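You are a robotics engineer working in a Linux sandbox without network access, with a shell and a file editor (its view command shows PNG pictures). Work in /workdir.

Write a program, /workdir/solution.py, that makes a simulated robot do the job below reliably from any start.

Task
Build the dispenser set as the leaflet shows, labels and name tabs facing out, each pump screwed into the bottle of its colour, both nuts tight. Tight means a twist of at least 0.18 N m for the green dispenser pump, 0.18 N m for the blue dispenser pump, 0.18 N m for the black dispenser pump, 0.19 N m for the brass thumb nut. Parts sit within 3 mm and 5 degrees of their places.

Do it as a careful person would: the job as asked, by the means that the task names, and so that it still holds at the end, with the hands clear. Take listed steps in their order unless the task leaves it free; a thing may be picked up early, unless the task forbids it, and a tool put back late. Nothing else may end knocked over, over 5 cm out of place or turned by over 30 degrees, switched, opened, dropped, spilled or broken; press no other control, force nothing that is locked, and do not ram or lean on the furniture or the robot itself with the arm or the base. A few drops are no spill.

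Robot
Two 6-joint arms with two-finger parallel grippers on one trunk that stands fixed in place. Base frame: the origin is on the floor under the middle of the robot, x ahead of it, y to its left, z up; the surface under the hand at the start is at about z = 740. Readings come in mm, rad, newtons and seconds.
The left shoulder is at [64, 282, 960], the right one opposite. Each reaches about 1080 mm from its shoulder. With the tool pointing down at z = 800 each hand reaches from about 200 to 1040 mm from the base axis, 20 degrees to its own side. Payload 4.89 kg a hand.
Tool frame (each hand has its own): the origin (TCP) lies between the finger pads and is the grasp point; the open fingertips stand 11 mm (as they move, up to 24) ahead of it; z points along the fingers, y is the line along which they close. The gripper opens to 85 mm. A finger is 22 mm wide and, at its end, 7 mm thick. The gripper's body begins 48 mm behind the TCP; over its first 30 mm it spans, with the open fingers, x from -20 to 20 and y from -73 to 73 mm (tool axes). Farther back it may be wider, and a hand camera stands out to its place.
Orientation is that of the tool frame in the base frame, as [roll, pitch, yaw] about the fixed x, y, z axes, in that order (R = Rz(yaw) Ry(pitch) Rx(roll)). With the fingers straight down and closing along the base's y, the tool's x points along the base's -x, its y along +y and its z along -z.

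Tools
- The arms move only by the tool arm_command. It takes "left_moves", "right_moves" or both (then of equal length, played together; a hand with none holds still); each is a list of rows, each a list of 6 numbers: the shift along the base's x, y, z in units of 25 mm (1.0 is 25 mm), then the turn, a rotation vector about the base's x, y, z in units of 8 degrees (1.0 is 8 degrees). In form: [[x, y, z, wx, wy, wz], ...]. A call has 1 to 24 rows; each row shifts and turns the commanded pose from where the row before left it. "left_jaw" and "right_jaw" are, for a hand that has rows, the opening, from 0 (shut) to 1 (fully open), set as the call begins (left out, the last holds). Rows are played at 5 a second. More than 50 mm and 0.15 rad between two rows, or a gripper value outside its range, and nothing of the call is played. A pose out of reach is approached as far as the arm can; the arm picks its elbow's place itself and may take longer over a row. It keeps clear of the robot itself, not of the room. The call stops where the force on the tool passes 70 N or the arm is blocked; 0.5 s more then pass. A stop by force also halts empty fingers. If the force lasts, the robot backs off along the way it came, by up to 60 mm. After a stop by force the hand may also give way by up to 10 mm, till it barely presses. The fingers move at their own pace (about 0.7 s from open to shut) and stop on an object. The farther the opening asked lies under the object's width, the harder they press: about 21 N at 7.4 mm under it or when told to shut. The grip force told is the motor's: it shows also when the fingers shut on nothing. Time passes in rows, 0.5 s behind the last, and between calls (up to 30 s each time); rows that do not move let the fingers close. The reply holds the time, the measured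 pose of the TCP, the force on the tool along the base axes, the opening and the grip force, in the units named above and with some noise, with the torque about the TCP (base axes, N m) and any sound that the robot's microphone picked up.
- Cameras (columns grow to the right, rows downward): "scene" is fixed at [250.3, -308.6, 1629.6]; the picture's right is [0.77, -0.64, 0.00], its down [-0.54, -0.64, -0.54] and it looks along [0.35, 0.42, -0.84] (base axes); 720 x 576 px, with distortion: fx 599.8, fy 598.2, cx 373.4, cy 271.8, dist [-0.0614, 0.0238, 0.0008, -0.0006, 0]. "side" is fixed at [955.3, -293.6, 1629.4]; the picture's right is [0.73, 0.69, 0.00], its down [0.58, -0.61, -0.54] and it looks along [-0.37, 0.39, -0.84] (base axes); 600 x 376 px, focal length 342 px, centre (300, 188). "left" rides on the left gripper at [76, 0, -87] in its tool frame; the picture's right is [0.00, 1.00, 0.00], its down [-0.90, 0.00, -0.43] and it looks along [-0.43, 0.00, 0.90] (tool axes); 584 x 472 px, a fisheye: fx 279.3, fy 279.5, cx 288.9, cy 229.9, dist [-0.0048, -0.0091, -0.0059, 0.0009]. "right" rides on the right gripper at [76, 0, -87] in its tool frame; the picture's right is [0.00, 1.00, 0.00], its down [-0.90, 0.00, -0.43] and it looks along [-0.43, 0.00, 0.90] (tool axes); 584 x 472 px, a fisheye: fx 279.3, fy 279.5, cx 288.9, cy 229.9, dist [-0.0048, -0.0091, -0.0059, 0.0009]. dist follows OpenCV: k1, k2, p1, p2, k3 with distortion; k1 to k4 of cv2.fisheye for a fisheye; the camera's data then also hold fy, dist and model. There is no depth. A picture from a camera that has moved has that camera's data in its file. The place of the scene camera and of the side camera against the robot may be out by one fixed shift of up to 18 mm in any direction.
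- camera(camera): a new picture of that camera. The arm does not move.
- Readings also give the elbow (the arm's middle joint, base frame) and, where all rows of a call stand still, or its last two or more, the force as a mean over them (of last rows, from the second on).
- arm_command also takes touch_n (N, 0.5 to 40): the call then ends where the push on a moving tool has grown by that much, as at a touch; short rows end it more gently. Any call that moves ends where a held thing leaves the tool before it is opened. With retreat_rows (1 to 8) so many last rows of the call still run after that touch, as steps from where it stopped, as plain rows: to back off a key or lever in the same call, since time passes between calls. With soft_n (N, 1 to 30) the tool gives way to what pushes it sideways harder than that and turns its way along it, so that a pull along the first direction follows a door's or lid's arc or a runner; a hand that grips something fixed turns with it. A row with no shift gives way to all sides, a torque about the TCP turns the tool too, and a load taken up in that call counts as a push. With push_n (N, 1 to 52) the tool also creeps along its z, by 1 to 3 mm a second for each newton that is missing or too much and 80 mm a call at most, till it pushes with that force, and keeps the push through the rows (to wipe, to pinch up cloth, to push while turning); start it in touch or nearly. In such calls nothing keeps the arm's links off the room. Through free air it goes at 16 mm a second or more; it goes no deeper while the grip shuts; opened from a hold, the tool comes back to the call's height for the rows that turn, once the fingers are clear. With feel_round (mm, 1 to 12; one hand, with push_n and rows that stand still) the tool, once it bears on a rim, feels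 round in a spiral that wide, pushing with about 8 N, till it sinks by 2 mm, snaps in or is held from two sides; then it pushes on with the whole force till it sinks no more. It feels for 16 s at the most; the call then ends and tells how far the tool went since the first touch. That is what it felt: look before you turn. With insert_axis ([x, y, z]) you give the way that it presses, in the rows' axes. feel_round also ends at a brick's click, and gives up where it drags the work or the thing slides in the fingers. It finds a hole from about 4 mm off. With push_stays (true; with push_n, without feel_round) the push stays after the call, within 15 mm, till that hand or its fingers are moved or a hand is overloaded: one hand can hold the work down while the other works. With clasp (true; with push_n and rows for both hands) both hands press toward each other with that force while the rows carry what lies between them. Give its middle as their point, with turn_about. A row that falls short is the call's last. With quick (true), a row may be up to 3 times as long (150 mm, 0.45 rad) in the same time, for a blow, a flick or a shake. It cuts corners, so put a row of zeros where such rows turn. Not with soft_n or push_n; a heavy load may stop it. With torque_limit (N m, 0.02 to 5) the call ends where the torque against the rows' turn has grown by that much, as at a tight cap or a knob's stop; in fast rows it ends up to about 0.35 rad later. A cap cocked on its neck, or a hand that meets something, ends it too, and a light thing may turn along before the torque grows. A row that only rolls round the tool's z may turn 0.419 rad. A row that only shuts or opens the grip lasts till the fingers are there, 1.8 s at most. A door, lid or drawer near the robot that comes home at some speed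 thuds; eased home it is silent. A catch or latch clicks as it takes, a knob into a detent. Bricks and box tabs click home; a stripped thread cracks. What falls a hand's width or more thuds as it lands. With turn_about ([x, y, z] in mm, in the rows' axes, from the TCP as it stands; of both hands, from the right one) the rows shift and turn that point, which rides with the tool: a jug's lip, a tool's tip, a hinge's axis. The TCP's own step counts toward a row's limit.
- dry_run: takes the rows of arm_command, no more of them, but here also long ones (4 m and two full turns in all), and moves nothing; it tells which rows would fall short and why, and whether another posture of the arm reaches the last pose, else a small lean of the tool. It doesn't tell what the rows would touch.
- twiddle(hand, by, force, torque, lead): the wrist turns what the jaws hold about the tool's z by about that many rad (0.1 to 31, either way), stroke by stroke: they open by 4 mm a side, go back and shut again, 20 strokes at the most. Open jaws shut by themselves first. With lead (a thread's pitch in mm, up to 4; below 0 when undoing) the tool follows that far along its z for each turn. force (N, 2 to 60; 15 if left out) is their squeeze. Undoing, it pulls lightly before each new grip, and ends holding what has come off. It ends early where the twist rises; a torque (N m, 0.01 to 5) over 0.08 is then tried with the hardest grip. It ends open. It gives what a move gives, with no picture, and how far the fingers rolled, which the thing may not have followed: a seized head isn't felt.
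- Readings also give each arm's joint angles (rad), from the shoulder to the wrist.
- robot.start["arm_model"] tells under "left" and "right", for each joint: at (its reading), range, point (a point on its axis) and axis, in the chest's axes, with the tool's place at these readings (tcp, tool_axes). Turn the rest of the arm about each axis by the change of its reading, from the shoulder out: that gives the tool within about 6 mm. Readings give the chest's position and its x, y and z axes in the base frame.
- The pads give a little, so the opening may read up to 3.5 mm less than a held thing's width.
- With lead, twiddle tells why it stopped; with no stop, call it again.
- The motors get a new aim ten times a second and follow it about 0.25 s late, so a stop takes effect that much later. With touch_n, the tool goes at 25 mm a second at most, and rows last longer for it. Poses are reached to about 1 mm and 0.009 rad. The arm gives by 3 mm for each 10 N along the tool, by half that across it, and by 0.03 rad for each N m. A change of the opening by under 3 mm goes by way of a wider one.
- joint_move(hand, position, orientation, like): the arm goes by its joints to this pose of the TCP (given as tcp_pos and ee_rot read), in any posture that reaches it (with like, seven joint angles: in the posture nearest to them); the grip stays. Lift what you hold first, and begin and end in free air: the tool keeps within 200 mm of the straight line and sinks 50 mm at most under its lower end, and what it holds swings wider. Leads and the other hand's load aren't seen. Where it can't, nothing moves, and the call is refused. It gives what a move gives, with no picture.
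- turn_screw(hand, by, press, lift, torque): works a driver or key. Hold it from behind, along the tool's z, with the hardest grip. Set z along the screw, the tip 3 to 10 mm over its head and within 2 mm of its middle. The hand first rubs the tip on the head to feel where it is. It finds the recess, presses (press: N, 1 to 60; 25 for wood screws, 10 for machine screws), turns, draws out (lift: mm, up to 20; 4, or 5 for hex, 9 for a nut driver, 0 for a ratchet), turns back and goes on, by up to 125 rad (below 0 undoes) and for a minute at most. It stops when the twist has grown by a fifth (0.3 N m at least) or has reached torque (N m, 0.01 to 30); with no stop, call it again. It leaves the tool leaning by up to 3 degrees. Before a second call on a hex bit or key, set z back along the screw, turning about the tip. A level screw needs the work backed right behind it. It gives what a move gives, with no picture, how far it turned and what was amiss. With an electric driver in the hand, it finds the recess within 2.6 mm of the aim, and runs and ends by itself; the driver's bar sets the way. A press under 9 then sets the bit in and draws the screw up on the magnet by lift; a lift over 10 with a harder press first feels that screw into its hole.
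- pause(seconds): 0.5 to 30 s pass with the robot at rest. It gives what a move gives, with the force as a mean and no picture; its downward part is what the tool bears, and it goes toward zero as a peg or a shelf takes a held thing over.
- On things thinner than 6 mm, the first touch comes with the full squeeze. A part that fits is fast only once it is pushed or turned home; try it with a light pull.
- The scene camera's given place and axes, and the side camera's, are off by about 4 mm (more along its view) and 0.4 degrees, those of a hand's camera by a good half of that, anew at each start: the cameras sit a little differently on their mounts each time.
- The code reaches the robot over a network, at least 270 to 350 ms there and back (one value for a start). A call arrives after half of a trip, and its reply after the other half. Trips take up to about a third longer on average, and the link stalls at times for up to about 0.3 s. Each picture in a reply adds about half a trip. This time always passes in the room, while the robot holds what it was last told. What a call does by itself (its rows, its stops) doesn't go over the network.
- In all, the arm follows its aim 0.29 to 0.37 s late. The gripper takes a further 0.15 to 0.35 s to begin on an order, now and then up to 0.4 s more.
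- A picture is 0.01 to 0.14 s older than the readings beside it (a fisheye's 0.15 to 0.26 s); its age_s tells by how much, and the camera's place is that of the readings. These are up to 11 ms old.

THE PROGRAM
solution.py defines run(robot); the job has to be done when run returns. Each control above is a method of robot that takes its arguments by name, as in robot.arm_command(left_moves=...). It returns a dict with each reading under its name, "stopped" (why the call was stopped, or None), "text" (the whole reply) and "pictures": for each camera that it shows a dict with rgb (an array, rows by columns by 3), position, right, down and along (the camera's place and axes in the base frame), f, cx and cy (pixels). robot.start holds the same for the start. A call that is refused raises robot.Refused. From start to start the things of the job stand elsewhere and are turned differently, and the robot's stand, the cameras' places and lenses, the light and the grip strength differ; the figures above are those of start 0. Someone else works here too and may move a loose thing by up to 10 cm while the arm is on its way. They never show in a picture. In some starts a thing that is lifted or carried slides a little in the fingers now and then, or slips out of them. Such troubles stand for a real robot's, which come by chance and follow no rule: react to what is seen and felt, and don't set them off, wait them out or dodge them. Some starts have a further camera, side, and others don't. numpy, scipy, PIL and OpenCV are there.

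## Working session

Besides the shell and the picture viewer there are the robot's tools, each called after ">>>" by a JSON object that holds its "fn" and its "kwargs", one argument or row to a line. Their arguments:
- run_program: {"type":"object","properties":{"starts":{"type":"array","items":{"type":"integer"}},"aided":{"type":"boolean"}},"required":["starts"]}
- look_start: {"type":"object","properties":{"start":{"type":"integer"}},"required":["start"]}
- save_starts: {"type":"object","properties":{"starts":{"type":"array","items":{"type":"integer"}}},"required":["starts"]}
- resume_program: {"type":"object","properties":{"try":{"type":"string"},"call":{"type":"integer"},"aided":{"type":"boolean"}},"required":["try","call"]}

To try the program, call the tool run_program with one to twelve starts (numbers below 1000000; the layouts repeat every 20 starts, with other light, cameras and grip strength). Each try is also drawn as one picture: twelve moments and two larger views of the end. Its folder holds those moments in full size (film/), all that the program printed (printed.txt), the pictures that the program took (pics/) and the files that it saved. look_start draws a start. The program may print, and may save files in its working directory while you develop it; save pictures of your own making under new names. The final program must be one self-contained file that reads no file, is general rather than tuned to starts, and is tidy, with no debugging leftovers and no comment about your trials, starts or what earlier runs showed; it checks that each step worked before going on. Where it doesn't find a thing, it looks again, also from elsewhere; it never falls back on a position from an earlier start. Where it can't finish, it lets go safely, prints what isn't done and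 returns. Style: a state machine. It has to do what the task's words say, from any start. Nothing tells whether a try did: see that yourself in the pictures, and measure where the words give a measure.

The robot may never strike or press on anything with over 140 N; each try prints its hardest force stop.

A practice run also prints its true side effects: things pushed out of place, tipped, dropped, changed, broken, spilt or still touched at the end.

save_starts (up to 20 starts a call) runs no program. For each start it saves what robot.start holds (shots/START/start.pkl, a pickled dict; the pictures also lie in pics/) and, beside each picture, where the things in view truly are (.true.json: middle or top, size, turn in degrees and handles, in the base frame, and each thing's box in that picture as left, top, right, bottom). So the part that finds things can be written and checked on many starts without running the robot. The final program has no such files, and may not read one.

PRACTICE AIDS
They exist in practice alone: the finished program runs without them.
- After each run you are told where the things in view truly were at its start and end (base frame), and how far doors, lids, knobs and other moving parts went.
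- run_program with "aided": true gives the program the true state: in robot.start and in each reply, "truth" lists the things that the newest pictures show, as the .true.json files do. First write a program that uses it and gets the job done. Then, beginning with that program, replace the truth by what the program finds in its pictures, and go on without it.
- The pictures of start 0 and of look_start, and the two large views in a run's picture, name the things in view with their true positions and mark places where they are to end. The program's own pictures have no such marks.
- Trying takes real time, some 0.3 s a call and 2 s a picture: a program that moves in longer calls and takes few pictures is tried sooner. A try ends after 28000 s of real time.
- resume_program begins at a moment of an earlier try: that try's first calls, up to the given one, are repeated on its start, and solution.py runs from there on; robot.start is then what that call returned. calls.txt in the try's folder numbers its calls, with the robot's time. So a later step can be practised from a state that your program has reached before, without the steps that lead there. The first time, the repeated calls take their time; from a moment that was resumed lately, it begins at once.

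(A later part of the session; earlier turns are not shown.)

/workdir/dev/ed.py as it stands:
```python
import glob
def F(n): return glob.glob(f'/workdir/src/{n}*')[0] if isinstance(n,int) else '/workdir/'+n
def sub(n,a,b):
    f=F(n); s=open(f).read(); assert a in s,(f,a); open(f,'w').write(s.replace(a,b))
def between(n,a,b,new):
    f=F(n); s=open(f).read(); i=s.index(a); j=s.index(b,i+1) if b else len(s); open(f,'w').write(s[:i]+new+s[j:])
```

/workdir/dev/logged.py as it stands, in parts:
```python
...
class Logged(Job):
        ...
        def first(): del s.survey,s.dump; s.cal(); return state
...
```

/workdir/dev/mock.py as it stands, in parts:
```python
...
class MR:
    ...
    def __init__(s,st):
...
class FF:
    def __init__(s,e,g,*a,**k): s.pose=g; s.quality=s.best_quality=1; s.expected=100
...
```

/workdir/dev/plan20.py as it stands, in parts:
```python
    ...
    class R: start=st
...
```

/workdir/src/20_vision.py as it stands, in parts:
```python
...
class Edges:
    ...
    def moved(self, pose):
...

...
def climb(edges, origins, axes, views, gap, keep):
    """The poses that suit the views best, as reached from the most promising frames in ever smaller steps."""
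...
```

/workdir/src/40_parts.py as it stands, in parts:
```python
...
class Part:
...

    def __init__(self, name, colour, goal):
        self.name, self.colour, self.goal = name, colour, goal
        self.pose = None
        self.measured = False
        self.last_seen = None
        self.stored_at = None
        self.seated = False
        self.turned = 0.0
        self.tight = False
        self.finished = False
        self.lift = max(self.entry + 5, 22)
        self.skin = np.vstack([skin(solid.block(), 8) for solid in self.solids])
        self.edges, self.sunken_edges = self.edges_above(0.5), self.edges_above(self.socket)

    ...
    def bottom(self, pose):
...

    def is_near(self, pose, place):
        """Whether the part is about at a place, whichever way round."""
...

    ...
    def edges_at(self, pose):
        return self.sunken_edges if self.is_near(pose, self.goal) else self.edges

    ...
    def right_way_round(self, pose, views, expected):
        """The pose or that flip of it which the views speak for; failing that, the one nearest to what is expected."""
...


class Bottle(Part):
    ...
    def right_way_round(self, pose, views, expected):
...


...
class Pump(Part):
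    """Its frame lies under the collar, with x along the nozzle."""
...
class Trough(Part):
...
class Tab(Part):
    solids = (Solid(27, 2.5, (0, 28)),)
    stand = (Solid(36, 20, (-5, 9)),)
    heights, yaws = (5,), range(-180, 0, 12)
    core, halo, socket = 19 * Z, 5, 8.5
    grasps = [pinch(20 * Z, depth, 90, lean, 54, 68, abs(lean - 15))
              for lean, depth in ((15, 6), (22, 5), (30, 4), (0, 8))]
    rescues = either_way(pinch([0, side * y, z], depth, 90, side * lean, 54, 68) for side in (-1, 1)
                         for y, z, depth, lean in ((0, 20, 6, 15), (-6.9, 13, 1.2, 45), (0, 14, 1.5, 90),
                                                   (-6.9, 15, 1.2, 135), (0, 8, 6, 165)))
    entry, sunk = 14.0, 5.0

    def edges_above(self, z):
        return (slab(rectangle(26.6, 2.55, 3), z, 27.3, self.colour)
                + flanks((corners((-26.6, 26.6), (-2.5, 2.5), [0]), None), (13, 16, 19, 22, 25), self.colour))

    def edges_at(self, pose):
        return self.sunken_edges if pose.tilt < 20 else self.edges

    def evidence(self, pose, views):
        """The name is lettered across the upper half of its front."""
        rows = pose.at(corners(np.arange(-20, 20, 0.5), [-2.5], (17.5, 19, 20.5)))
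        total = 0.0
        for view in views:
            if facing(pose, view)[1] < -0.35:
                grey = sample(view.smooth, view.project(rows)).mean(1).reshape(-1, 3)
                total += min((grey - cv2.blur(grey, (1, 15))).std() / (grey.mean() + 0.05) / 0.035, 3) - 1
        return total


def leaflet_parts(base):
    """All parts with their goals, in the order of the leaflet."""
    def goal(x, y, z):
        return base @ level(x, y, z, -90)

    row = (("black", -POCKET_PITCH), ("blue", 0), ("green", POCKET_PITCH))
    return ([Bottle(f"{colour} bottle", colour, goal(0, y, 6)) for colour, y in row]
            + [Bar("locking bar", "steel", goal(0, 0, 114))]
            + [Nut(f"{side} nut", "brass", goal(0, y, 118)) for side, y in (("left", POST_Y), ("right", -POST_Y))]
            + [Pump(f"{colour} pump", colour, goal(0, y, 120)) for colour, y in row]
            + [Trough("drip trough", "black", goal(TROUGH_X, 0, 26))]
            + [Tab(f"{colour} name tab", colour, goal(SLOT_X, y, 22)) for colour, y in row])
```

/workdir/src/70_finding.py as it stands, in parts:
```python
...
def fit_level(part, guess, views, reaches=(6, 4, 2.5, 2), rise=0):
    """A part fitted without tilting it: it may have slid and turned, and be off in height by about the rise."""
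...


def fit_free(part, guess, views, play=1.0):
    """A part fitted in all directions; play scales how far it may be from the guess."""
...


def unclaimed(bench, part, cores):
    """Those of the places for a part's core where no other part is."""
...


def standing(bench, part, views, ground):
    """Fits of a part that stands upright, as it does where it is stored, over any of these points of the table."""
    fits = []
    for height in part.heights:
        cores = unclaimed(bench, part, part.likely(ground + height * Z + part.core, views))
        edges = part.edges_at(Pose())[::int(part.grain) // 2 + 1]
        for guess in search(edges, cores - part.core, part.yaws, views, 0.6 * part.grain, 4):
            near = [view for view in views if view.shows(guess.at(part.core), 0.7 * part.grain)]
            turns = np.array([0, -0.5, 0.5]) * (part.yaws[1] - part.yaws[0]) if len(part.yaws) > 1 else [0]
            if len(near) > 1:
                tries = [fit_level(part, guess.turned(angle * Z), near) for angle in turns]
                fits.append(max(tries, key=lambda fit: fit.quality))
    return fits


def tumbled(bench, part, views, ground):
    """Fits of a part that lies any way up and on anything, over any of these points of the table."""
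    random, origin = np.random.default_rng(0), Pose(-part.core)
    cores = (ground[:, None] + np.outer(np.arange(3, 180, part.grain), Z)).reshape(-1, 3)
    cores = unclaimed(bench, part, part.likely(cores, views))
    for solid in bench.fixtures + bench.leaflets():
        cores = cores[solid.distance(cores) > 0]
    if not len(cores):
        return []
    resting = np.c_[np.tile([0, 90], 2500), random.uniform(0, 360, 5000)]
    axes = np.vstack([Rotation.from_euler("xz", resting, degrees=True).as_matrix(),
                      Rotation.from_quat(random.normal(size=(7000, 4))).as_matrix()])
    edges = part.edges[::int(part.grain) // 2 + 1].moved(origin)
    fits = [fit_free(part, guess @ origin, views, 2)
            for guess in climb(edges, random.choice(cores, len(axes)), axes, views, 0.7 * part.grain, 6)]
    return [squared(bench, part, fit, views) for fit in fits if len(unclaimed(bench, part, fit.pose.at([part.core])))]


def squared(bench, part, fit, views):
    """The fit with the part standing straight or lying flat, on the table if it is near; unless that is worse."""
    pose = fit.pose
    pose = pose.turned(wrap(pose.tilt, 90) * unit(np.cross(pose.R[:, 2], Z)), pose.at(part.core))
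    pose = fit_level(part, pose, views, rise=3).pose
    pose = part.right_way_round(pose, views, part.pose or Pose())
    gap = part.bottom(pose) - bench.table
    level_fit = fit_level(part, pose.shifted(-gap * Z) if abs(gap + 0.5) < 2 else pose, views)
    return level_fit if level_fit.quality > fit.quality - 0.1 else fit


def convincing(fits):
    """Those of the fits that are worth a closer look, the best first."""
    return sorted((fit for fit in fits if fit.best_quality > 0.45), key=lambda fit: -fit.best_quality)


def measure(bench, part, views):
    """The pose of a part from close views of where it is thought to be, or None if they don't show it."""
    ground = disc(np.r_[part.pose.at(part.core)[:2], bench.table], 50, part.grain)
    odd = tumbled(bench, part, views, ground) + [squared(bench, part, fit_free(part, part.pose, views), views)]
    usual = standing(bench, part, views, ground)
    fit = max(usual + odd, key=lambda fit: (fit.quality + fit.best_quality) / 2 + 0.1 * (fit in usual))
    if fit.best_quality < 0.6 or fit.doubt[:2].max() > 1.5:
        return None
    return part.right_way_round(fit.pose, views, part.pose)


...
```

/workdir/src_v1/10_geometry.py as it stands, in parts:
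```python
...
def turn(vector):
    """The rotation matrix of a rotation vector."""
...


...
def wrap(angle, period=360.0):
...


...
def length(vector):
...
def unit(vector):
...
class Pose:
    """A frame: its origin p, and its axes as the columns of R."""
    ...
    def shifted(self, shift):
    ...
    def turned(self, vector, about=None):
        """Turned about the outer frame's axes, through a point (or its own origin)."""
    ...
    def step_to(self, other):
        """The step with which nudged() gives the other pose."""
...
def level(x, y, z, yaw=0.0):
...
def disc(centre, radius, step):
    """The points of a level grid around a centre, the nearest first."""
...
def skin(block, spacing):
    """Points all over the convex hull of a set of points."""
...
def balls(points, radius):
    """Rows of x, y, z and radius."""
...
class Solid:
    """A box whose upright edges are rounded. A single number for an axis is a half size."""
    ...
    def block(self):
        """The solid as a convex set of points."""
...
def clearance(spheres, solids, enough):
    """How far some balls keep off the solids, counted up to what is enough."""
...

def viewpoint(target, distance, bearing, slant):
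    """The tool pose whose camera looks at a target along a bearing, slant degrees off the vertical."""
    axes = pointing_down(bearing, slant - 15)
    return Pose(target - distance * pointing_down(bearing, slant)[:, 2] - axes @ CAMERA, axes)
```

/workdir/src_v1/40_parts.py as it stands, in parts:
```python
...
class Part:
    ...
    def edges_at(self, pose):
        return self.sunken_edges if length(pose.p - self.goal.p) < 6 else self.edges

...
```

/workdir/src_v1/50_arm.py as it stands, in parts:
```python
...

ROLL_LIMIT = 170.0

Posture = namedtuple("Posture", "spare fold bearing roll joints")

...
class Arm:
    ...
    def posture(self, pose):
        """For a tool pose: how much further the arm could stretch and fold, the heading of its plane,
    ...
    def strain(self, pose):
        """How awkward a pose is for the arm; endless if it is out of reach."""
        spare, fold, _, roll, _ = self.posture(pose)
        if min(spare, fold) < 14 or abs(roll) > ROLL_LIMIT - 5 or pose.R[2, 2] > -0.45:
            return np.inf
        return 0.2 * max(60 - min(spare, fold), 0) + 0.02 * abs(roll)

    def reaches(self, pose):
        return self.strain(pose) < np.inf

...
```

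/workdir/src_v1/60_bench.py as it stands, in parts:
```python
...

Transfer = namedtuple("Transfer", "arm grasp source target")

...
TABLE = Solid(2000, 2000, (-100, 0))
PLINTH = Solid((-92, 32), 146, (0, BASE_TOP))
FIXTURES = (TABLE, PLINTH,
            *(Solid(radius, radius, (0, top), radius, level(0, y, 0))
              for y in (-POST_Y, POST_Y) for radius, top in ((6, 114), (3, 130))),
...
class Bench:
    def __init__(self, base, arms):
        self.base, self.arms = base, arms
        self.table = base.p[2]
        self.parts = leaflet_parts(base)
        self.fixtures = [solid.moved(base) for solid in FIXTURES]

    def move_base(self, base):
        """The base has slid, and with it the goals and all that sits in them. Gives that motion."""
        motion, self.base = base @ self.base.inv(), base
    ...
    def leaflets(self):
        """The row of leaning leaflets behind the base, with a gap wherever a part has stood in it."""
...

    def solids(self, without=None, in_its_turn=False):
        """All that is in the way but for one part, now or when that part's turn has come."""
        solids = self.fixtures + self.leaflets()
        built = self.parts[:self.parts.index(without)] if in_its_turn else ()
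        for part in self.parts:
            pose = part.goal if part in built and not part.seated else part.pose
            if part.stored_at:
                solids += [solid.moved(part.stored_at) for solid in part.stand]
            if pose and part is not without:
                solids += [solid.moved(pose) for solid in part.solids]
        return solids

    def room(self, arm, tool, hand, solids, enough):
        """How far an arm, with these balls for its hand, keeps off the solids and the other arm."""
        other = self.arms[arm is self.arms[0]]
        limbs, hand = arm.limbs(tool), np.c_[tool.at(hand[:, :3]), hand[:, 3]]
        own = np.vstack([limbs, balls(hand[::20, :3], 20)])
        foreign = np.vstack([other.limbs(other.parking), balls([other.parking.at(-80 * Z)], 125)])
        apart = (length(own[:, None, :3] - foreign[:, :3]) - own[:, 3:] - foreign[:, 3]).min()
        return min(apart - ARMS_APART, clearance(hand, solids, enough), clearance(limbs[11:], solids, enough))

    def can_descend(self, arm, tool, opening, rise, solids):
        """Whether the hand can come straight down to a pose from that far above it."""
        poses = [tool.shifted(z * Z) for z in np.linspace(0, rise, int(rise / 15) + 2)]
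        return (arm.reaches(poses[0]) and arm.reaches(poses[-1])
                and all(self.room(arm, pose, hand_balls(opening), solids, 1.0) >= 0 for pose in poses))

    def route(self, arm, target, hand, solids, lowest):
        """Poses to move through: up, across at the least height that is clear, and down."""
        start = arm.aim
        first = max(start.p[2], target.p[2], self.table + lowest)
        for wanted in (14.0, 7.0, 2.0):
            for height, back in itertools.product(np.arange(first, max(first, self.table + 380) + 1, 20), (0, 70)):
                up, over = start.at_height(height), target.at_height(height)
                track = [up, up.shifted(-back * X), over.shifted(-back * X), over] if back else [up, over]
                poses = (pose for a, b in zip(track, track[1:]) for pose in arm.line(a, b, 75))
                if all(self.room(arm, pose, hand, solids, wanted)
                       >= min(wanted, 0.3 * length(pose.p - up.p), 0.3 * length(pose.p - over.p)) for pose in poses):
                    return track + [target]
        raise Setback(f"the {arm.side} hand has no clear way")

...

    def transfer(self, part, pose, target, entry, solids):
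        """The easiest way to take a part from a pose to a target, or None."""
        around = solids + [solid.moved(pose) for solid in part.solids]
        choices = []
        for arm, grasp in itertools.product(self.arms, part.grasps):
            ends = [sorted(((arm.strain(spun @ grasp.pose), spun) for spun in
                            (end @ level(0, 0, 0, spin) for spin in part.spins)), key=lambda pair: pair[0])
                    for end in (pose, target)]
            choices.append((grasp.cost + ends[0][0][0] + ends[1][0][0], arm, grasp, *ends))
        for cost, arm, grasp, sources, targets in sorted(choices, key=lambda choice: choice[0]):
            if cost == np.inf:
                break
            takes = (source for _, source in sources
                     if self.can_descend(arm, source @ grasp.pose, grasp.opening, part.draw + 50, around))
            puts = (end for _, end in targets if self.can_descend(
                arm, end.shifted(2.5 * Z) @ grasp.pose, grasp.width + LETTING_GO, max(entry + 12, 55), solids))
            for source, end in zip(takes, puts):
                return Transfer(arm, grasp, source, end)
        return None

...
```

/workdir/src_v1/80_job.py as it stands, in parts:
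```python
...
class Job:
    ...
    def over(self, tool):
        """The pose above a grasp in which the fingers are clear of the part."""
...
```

```bash
cd /workdir/dev; export OMP_NUM_THREADS=1 OPENBLAS_NUM_THREADS=1; cat > e1.py <<'E'
from ed import *
sub(40,"np.vstack([skin(solid.block(), 8) for solid in self.solids])","np.vstack([np.r_[solid.block(), skin(solid.block(), 8)] for solid in self.solids])")
sub(40,'''    def __init__(self, name, colour, goal):
        self.name, self.colour, self.goal = name, colour, goal
''','''    def __init__(self, name, colour, base, place):
        self.name, self.colour = name, colour
        self.goal, self.table = base @ level(*place, -90), base.p[2]
''')
sub(40,'''        return self.sunken_edges if pose.tilt < 20 else self.edges
''','''        in_its_stand = abs(self.bottom(pose) - self.table - self.heights[0]) < 2
        return self.sunken_edges if in_its_stand and pose.tilt < 20 else super().edges_at(pose)
''')
sub(40,"heights, yaws = (5,), range","heights, yaws = (5, 0), range")
sub(40,"return self.sunken_edges if self.is_near(pose, self.goal) else self.edges","return self.sunken_edges if length(pose.p - self.goal.p) < 6 else self.edges")
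between(40,"    def goal(x, y, z):",None,'''    row = (("black", -POCKET_PITCH), ("blue", 0), ("green", POCKET_PITCH))
    return ([Bottle(f"{colour} bottle", colour, base, (0, y, 6)) for colour, y in row]
            + [Bar("locking bar", "steel", base, (0, 0, 114))]
            + [Nut(f"{side} nut", "brass", base, (0, y, 118)) for side, y in (("left", POST_Y), ("right", -POST_Y))]
            + [Pump(f"{colour} pump", colour, base, (0, y, 120)) for colour, y in row]
            + [Trough("drip trough", "black", base, (TROUGH_X, 0, 26))]
            + [Tab(f"{colour} name tab", colour, base, (SLOT_X, y, 22)) for colour, y in row])


''')
sub(70,"part.edges_at(Pose())[::","part.edges_at(level(0, 0, bench.table + height))[::")
between(70,"def squared(","def convincing(",'''def squared(bench, part, pose, views):
    """A fit with the part standing straight or lying flat, on the table if that is near; unless it clearly leans."""
    free = fit_free(part, part.right_way_round(pose, views, part.pose or Pose()), views)
    pose = free.pose.turned(wrap(free.pose.tilt, 90) * unit(np.cross(free.pose.R[:, 2], Z)), free.pose.at(part.core))
    pose = fit_level(part, pose, views, rise=3).pose
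    gap = part.bottom(pose) - bench.table
    fit = fit_level(part, pose.shifted(-gap * Z) if abs(gap) < 2.5 else pose, views)
    return fit if fit.quality > free.quality - 0.1 else free


''')
between(70,"    fits = [fit_free(part, guess @ origin","def squared(",'''    poses = [fit_free(part, guess @ origin, views, 2).pose
             for guess in climb(edges, random.choice(cores, len(axes)), axes, views, 0.7 * part.grain, 6)]
    return [squared(bench, part, pose, views) for pose in poses if len(unclaimed(bench, part, pose.at([part.core])))]


''')
sub(70,"squared(bench, part, fit_free(part, part.pose, views), views)","squared(bench, part, part.pose, views)")
sub(10,'''def viewpoint(''','''def backed_off(tool, rise):
    """The tool raised by so much, along a way on which the open fingers slide off what is between them."""
    closing = tool.R[:, 1]
    way = Z - closing[2] * closing
    return tool.shifted(rise * way / way[2])


def viewpoint(''')
between(50,"        spare, fold, _, roll, _ = self.posture(pose)\n        if min(spare, fold) < 14","    def reaches(",'''        lean = 180 - pose.tilt
        if lean > MOST_LEAN:
            return np.inf
        spare, fold, _, roll, _ = self.posture(pose)
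        if min(spare, fold) < 14 or abs(roll) > ROLL_LIMIT - 5:
            return np.inf
        return 0.2 * max(60 - min(spare, fold), 0) + 0.02 * abs(roll) + 0.01 * lean ** 2

''')
sub(50,"ROLL_LIMIT = 170.0\n","ROLL_LIMIT = 170.0\nMOST_LEAN = 63.0\n")
sub(60,'"arm grasp source target")','"arm grasp source target cost")')
sub(60,'''PLINTH = Solid((-92, 32), 146, (0, BASE_TOP))
FIXTURES = (TABLE, PLINTH,
''','''PLINTH = (Solid((-92, -65), 146, (0, BASE_TOP)), Solid((-65, -29), 146, (0, 26)), Solid((-29, 32), 146, (0, BASE_TOP)),
          Solid((-65, -29), (-146, -111), (0, BASE_TOP)), Solid((-65, -29), (111, 146), (0, BASE_TOP)))
FIXTURES = (TABLE, *PLINTH,
''')
sub(60,'''        """Whether the hand can come straight down to a pose from that far above it."""
        poses = [tool.shifted(z * Z) for z in np.linspace(0, rise, int(rise / 15) + 2)]
        return (arm.reaches(poses[0]) and arm.reaches(poses[-1])
''','''        """Whether the hand can come down to a pose from that far above it."""
        poses = (backed_off(tool, z) for z in np.linspace(0, rise, int(rise / 15) + 2))
        return (arm.reaches(tool) and arm.reaches(backed_off(tool, rise))
''')
sub(60,''' >= min(wanted, 0.3 * length(pose.p - up.p), 0.3 * length(pose.p - over.p)) for pose in poses):''',
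 ''' >= min(wanted, *(0.3 * length(pose.step_to(end)) for end in (up, over))) for pose in poses):''')
between(60,"    def transfer(",None,'''    @staticmethod
    def spun(arm, part, pose, grasp):
        """A pose in all the spins in which the arm reaches that grasp, after their strain; the easiest first."""
        poses = [pose @ level(0, 0, 0, spin) for spin in part.spins]
        ways = [(arm.strain(pose @ grasp.pose), pose) for pose in poses]
        return sorted((way for way in ways if way[0] < np.inf), key=lambda way: way[0])

    def takes(self, part, pose, grasps, solids):
        """The ways to take a part from a pose, as transfers that have no target yet."""
        around = solids + [solid.moved(pose) for solid in part.solids]
        for grasp, arm in itertools.product(grasps, self.arms):
            for strain, source in self.spun(arm, part, pose, grasp):
                if self.can_descend(arm, source @ grasp.pose, grasp.opening, part.lift + 40, around):
                    yield Transfer(arm, grasp, source, None, grasp.cost + strain)
                    break

    def can_put(self, arm, part, tool, width, solids):
        return self.can_descend(arm, tool.shifted(2.5 * Z), width + LETTING_GO, max(part.lift + 7, 55), solids)

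    def transfer(self, part, takes, target, solids):
        """The easiest way to bring a part to a target with one of these takes, or None."""
        ways = [take._replace(target=end, cost=take.cost + strain)
                for take in takes for strain, end in self.spun(take.arm, part, target, take.grasp)]
        return next((way for way in sorted(ways, key=lambda way: way.cost)
                     if self.can_put(way.arm, part, way.target @ way.grasp.pose, way.grasp.width, solids)), None)

    def delivery(self, part, pose):
        """The way to take an upright part, in its turn, straight to the set, or None."""
        solids = self.solids(part, in_its_turn=True)
        takes = self.takes(part, pose, part.grasps, solids) if pose.tilt < 3 else ()
        return self.transfer(part, takes, part.set_on, solids)

    def spare_spots(self, part, quarters):
        """Poses in which a part can be set down for a while, tipped over by so many quarter turns."""
        if part.stored_at and not quarters and isinstance(part, (Bar, Pump)):
            step = 20 if isinstance(part, Pump) else 180
            yield from (part.stored_at.turned(yaw * Z) for yaw in sorted(range(-180, 180, step), key=abs))
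        if isinstance(part, Pump) and not quarters:
            return
        solids = self.solids(part)[1:]
        yaws = (-90, -135, -45, 180, 0, 135, 45, 90)[:8 if quarters == 1 else max(8 // len(part.spins), 1)]
        tips = (90, -90) if quarters == 1 and len(part.spins) == 1 else [90 * quarters]
        for point, yaw, tip in itertools.product(disc(-200 * X, 350, 60 if quarters else 30), yaws, tips):
            spot = level(*point, yaw) @ Pose(R=turn(tip * X)) @ Pose(-part.skin.mean(0) * Z)
            spot = self.base @ spot.shifted(-part.bottom(spot) * Z)
            points = spot.at(part.skin[::3])
            on_the_table = -270 < point[0] < 0 and self.base.inv().at(points)[:, 0].min() > -300
            if on_the_table and clearance(balls(points, 0), solids, 25) >= 25:
                yield spot

    def detour(self, part, pose, most=None):
        """The way to take a part to a spare spot from which it gets on: to the set, or by at most
        so many quarter turns to its feet. None if there is none."""
        solids = self.solids(part)
        most = int((pose.tilt + 70) // 90) if most is None else most
        for grasps in (part.grasps, part.rescues):
            takes = list(self.takes(part, pose, grasps, solids))
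            for quarters in range(most + 1) if takes else ():
                for spot in itertools.islice(self.spare_spots(part, quarters), 96 if quarters else 40):
                    transfer = self.transfer(part, takes, spot, solids)
                    if transfer and (self.detour(part, spot, quarters - 1) if quarters else self.delivery(part, spot)):
                        return transfer
        return None

    def would_be_hemmed_in(self, part):
        """Whether a part has to be moved aside before the parts ahead of it go in."""
        return bool(part.pose and not part.seated
                    and not any(self.takes(part, part.pose, part.grasps, self.solids(part, in_its_turn=True)))
                    and self.detour(part, part.pose))

    def hindrance(self, part):
        """A loose part that keeps the hands from this one and can be moved aside, or None."""
        for other in self.parts:
            if other is not part and other.pose and not other.seated and length(other.pose.p - part.pose.p) < 200:
                solids = self.solids(part, other)
                if any(self.takes(part, part.pose, part.grasps + part.rescues, solids)):
                    if self.detour(other, other.pose):
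                        return other
        return None


''')
between(60,"    def solids(","    def room(",'''    def solids(self, *without, in_its_turn=False):
        """All that is in the way but for some parts, now or when the turn of the first of them has come."""
        solids = self.fixtures + self.leaflets() + self.strays
        built = self.parts[:self.parts.index(without[0])] if in_its_turn else ()
        for part in self.parts:
            pose = part.goal if part in built and not part.seated else part.pose
            if part.stored_at:
                solids += [solid.moved(part.stored_at) for solid in part.stand]
            if pose and part not in without:
                solids += [solid.moved(pose) for solid in part.solids]
        return solids

''')
sub(60,'''        self.fixtures = [solid.moved(base) for solid in FIXTURES]

    def move_base''','''        self.fixtures = [solid.moved(base) for solid in FIXTURES]
        self.strays = []

    def move_base''')
E
python3 e1.py; cat mock.py t13.py
```

```text
"""Kinematic mock: runs the whole state machine with truth for vision."""
from plan20 import *
import core
class MR:
    class Refused(Exception): pass
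    def __init__(s,st):
        s.start=st; s.r={k:v for k,v in st.items() if k.startswith(('left','right'))}; s.r['stopped']=None; s.n=0; s.rows=0; s.pics=0
    def arm_command(s,**k):
        h='left' if 'left_moves' in k else 'right'; T=toolof(s.r,h); s.n+=1; j=s.job; a=j.arms[h=='right']; s.r=dict(s.r)
        assert len(k[h+'_moves'])<=24
        for r in np.array(k[h+'_moves']):
            s.rows+=1
            if length(r[:3])*25>50 or length(r[3:])*8>(24 if length(np.cross(unit(r[3:]),T.R[:,2]))<.03 else 8.59): print('   BIG ROW',r,j.st)
            T=T.turned(r[3:]*8).shifted(r[:3]*25); po=a.posture(T)
            if min(po.spare,po.fold)<3 or abs(po.roll)>174: print('   LIMIT',np.round(po[:4]),j.st)
        s.r['stopped']=None
        if 'touch_n' in k and j.hold and T.p[2]<(j.transfer.target@j.hold.inv()).p[2]: T.p[2]=(j.transfer.target@j.hold.inv()).p[2]; s.r['stopped']='touch'
        s.r[h+'_tcp_pos']=T.p; s.r[h+'_ee_rot']=Rotation.from_matrix(T.R).as_euler('xyz')
        if h+'_jaw' in k:
            w=k[h+'_jaw']*85
            if j.st.startswith('PICK') and w==0: w=j.transfer.grasp.width
            if j.st.startswith(('SCREW','STRAI')): w=max(w,j.part.turning.width)
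            s.r[h+'_width']=w
        return s.r
    def pause(s,seconds): s.n+=1; return s.r
class MJ(Job):
    def step(s,state):
        s.st=f"{state.name} {s.part.name if s.part else ''}"; t=time.time(); o=super().step(state)
        if time.time()-t>4: print('   SLOW',s.st,round(time.time()-t))
        if state.name=='PICK': s.out.append(s.part.name.split()[-1][:3]+f":{s.arm.side[0].upper()}{s.transfer.grasp.cost:.0f}"+'*'*int(length(s.transfer.target.p-s.part.set_on.p)>1))
        if state.name=='PLACE': s.T[s.part]=s.part.pose
        return o
    def find_base(s): return s.b
    def take_stock(s,views):
        T=truth(s.n); nuts=[t for t in T if 'nut' in t['name']]; nuts.sort(key=lambda t:length(t['centre']-s.bench.parts[4].goal.p)); s.T={}
        for p in s.bench.parts:
            t=nuts.pop(0) if isinstance(p,Nut) else [t for t in T if myname(t['name'])==p.name][0]
            s.note(p,tpose(t)); p.measured=not isinstance(p,Bottle)
        s.tweak()
    def tweak(s): pass
    def seen_in_set(s,p,v): return p.pose
    def stroke(s):
        a=s.arm; l=a.posture(a.aim).roll+ROLL_LIMIT; need=s.part.thread+26*isinstance(s.part,Pump)-s.part.turned; a.twist(min(l,need)); return need<l
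class FF:
    def __init__(s,e,g,*a,**k): s.pose=g; s.quality=s.best_quality=1; s.expected=100
core.Fit=FF; core.measure=lambda p,g,v:g; core.hold_in=lambda v,p,h:h; Arm.calibrate=lambda s,v:None
def look(s): s.robot.pics+=1; return 1
Arm.look=look
def go(n,cls=MJ):
    r=MR(pickle.load(open(f'shots/{n}/start.pkl','rb'))); j=cls(r); r.job=j; j.n=n; j.b=level(*BS[n],740); j.out=[]; t=time.time(); j.run()
    print(n,*j.out,r.n,r.rows,r.pics,f'{time.time()-t:.0f}s',flush=True)
if __name__=='__main__':
    for n in map(int,sys.argv[1:]): go(n)
from mock import *
def setup(n):
    r=MR(pickle.load(open(f'shots/{n}/start.pkl','rb'))); j=MJ(r); r.job=j; j.n=n; j.b=level(*BS[n],740); j.out=[]
    j.bench=Bench(j.b,j.arms); j.take_stock(None); return j
if __name__=='__main__':
  for n in (0,19):
    j=setup(n); B=j.bench
    for p in B.parts: print(p.name, B.base.inv()@p.pose)
    for t in truth(n):
        if myname(t['name']) not in [p.name for p in B.parts] and 'nut' not in t['name']: print('  ',t['name'],np.array(t['centre'])-B.base.p,t.get('size'),t.get('yaw'))
```

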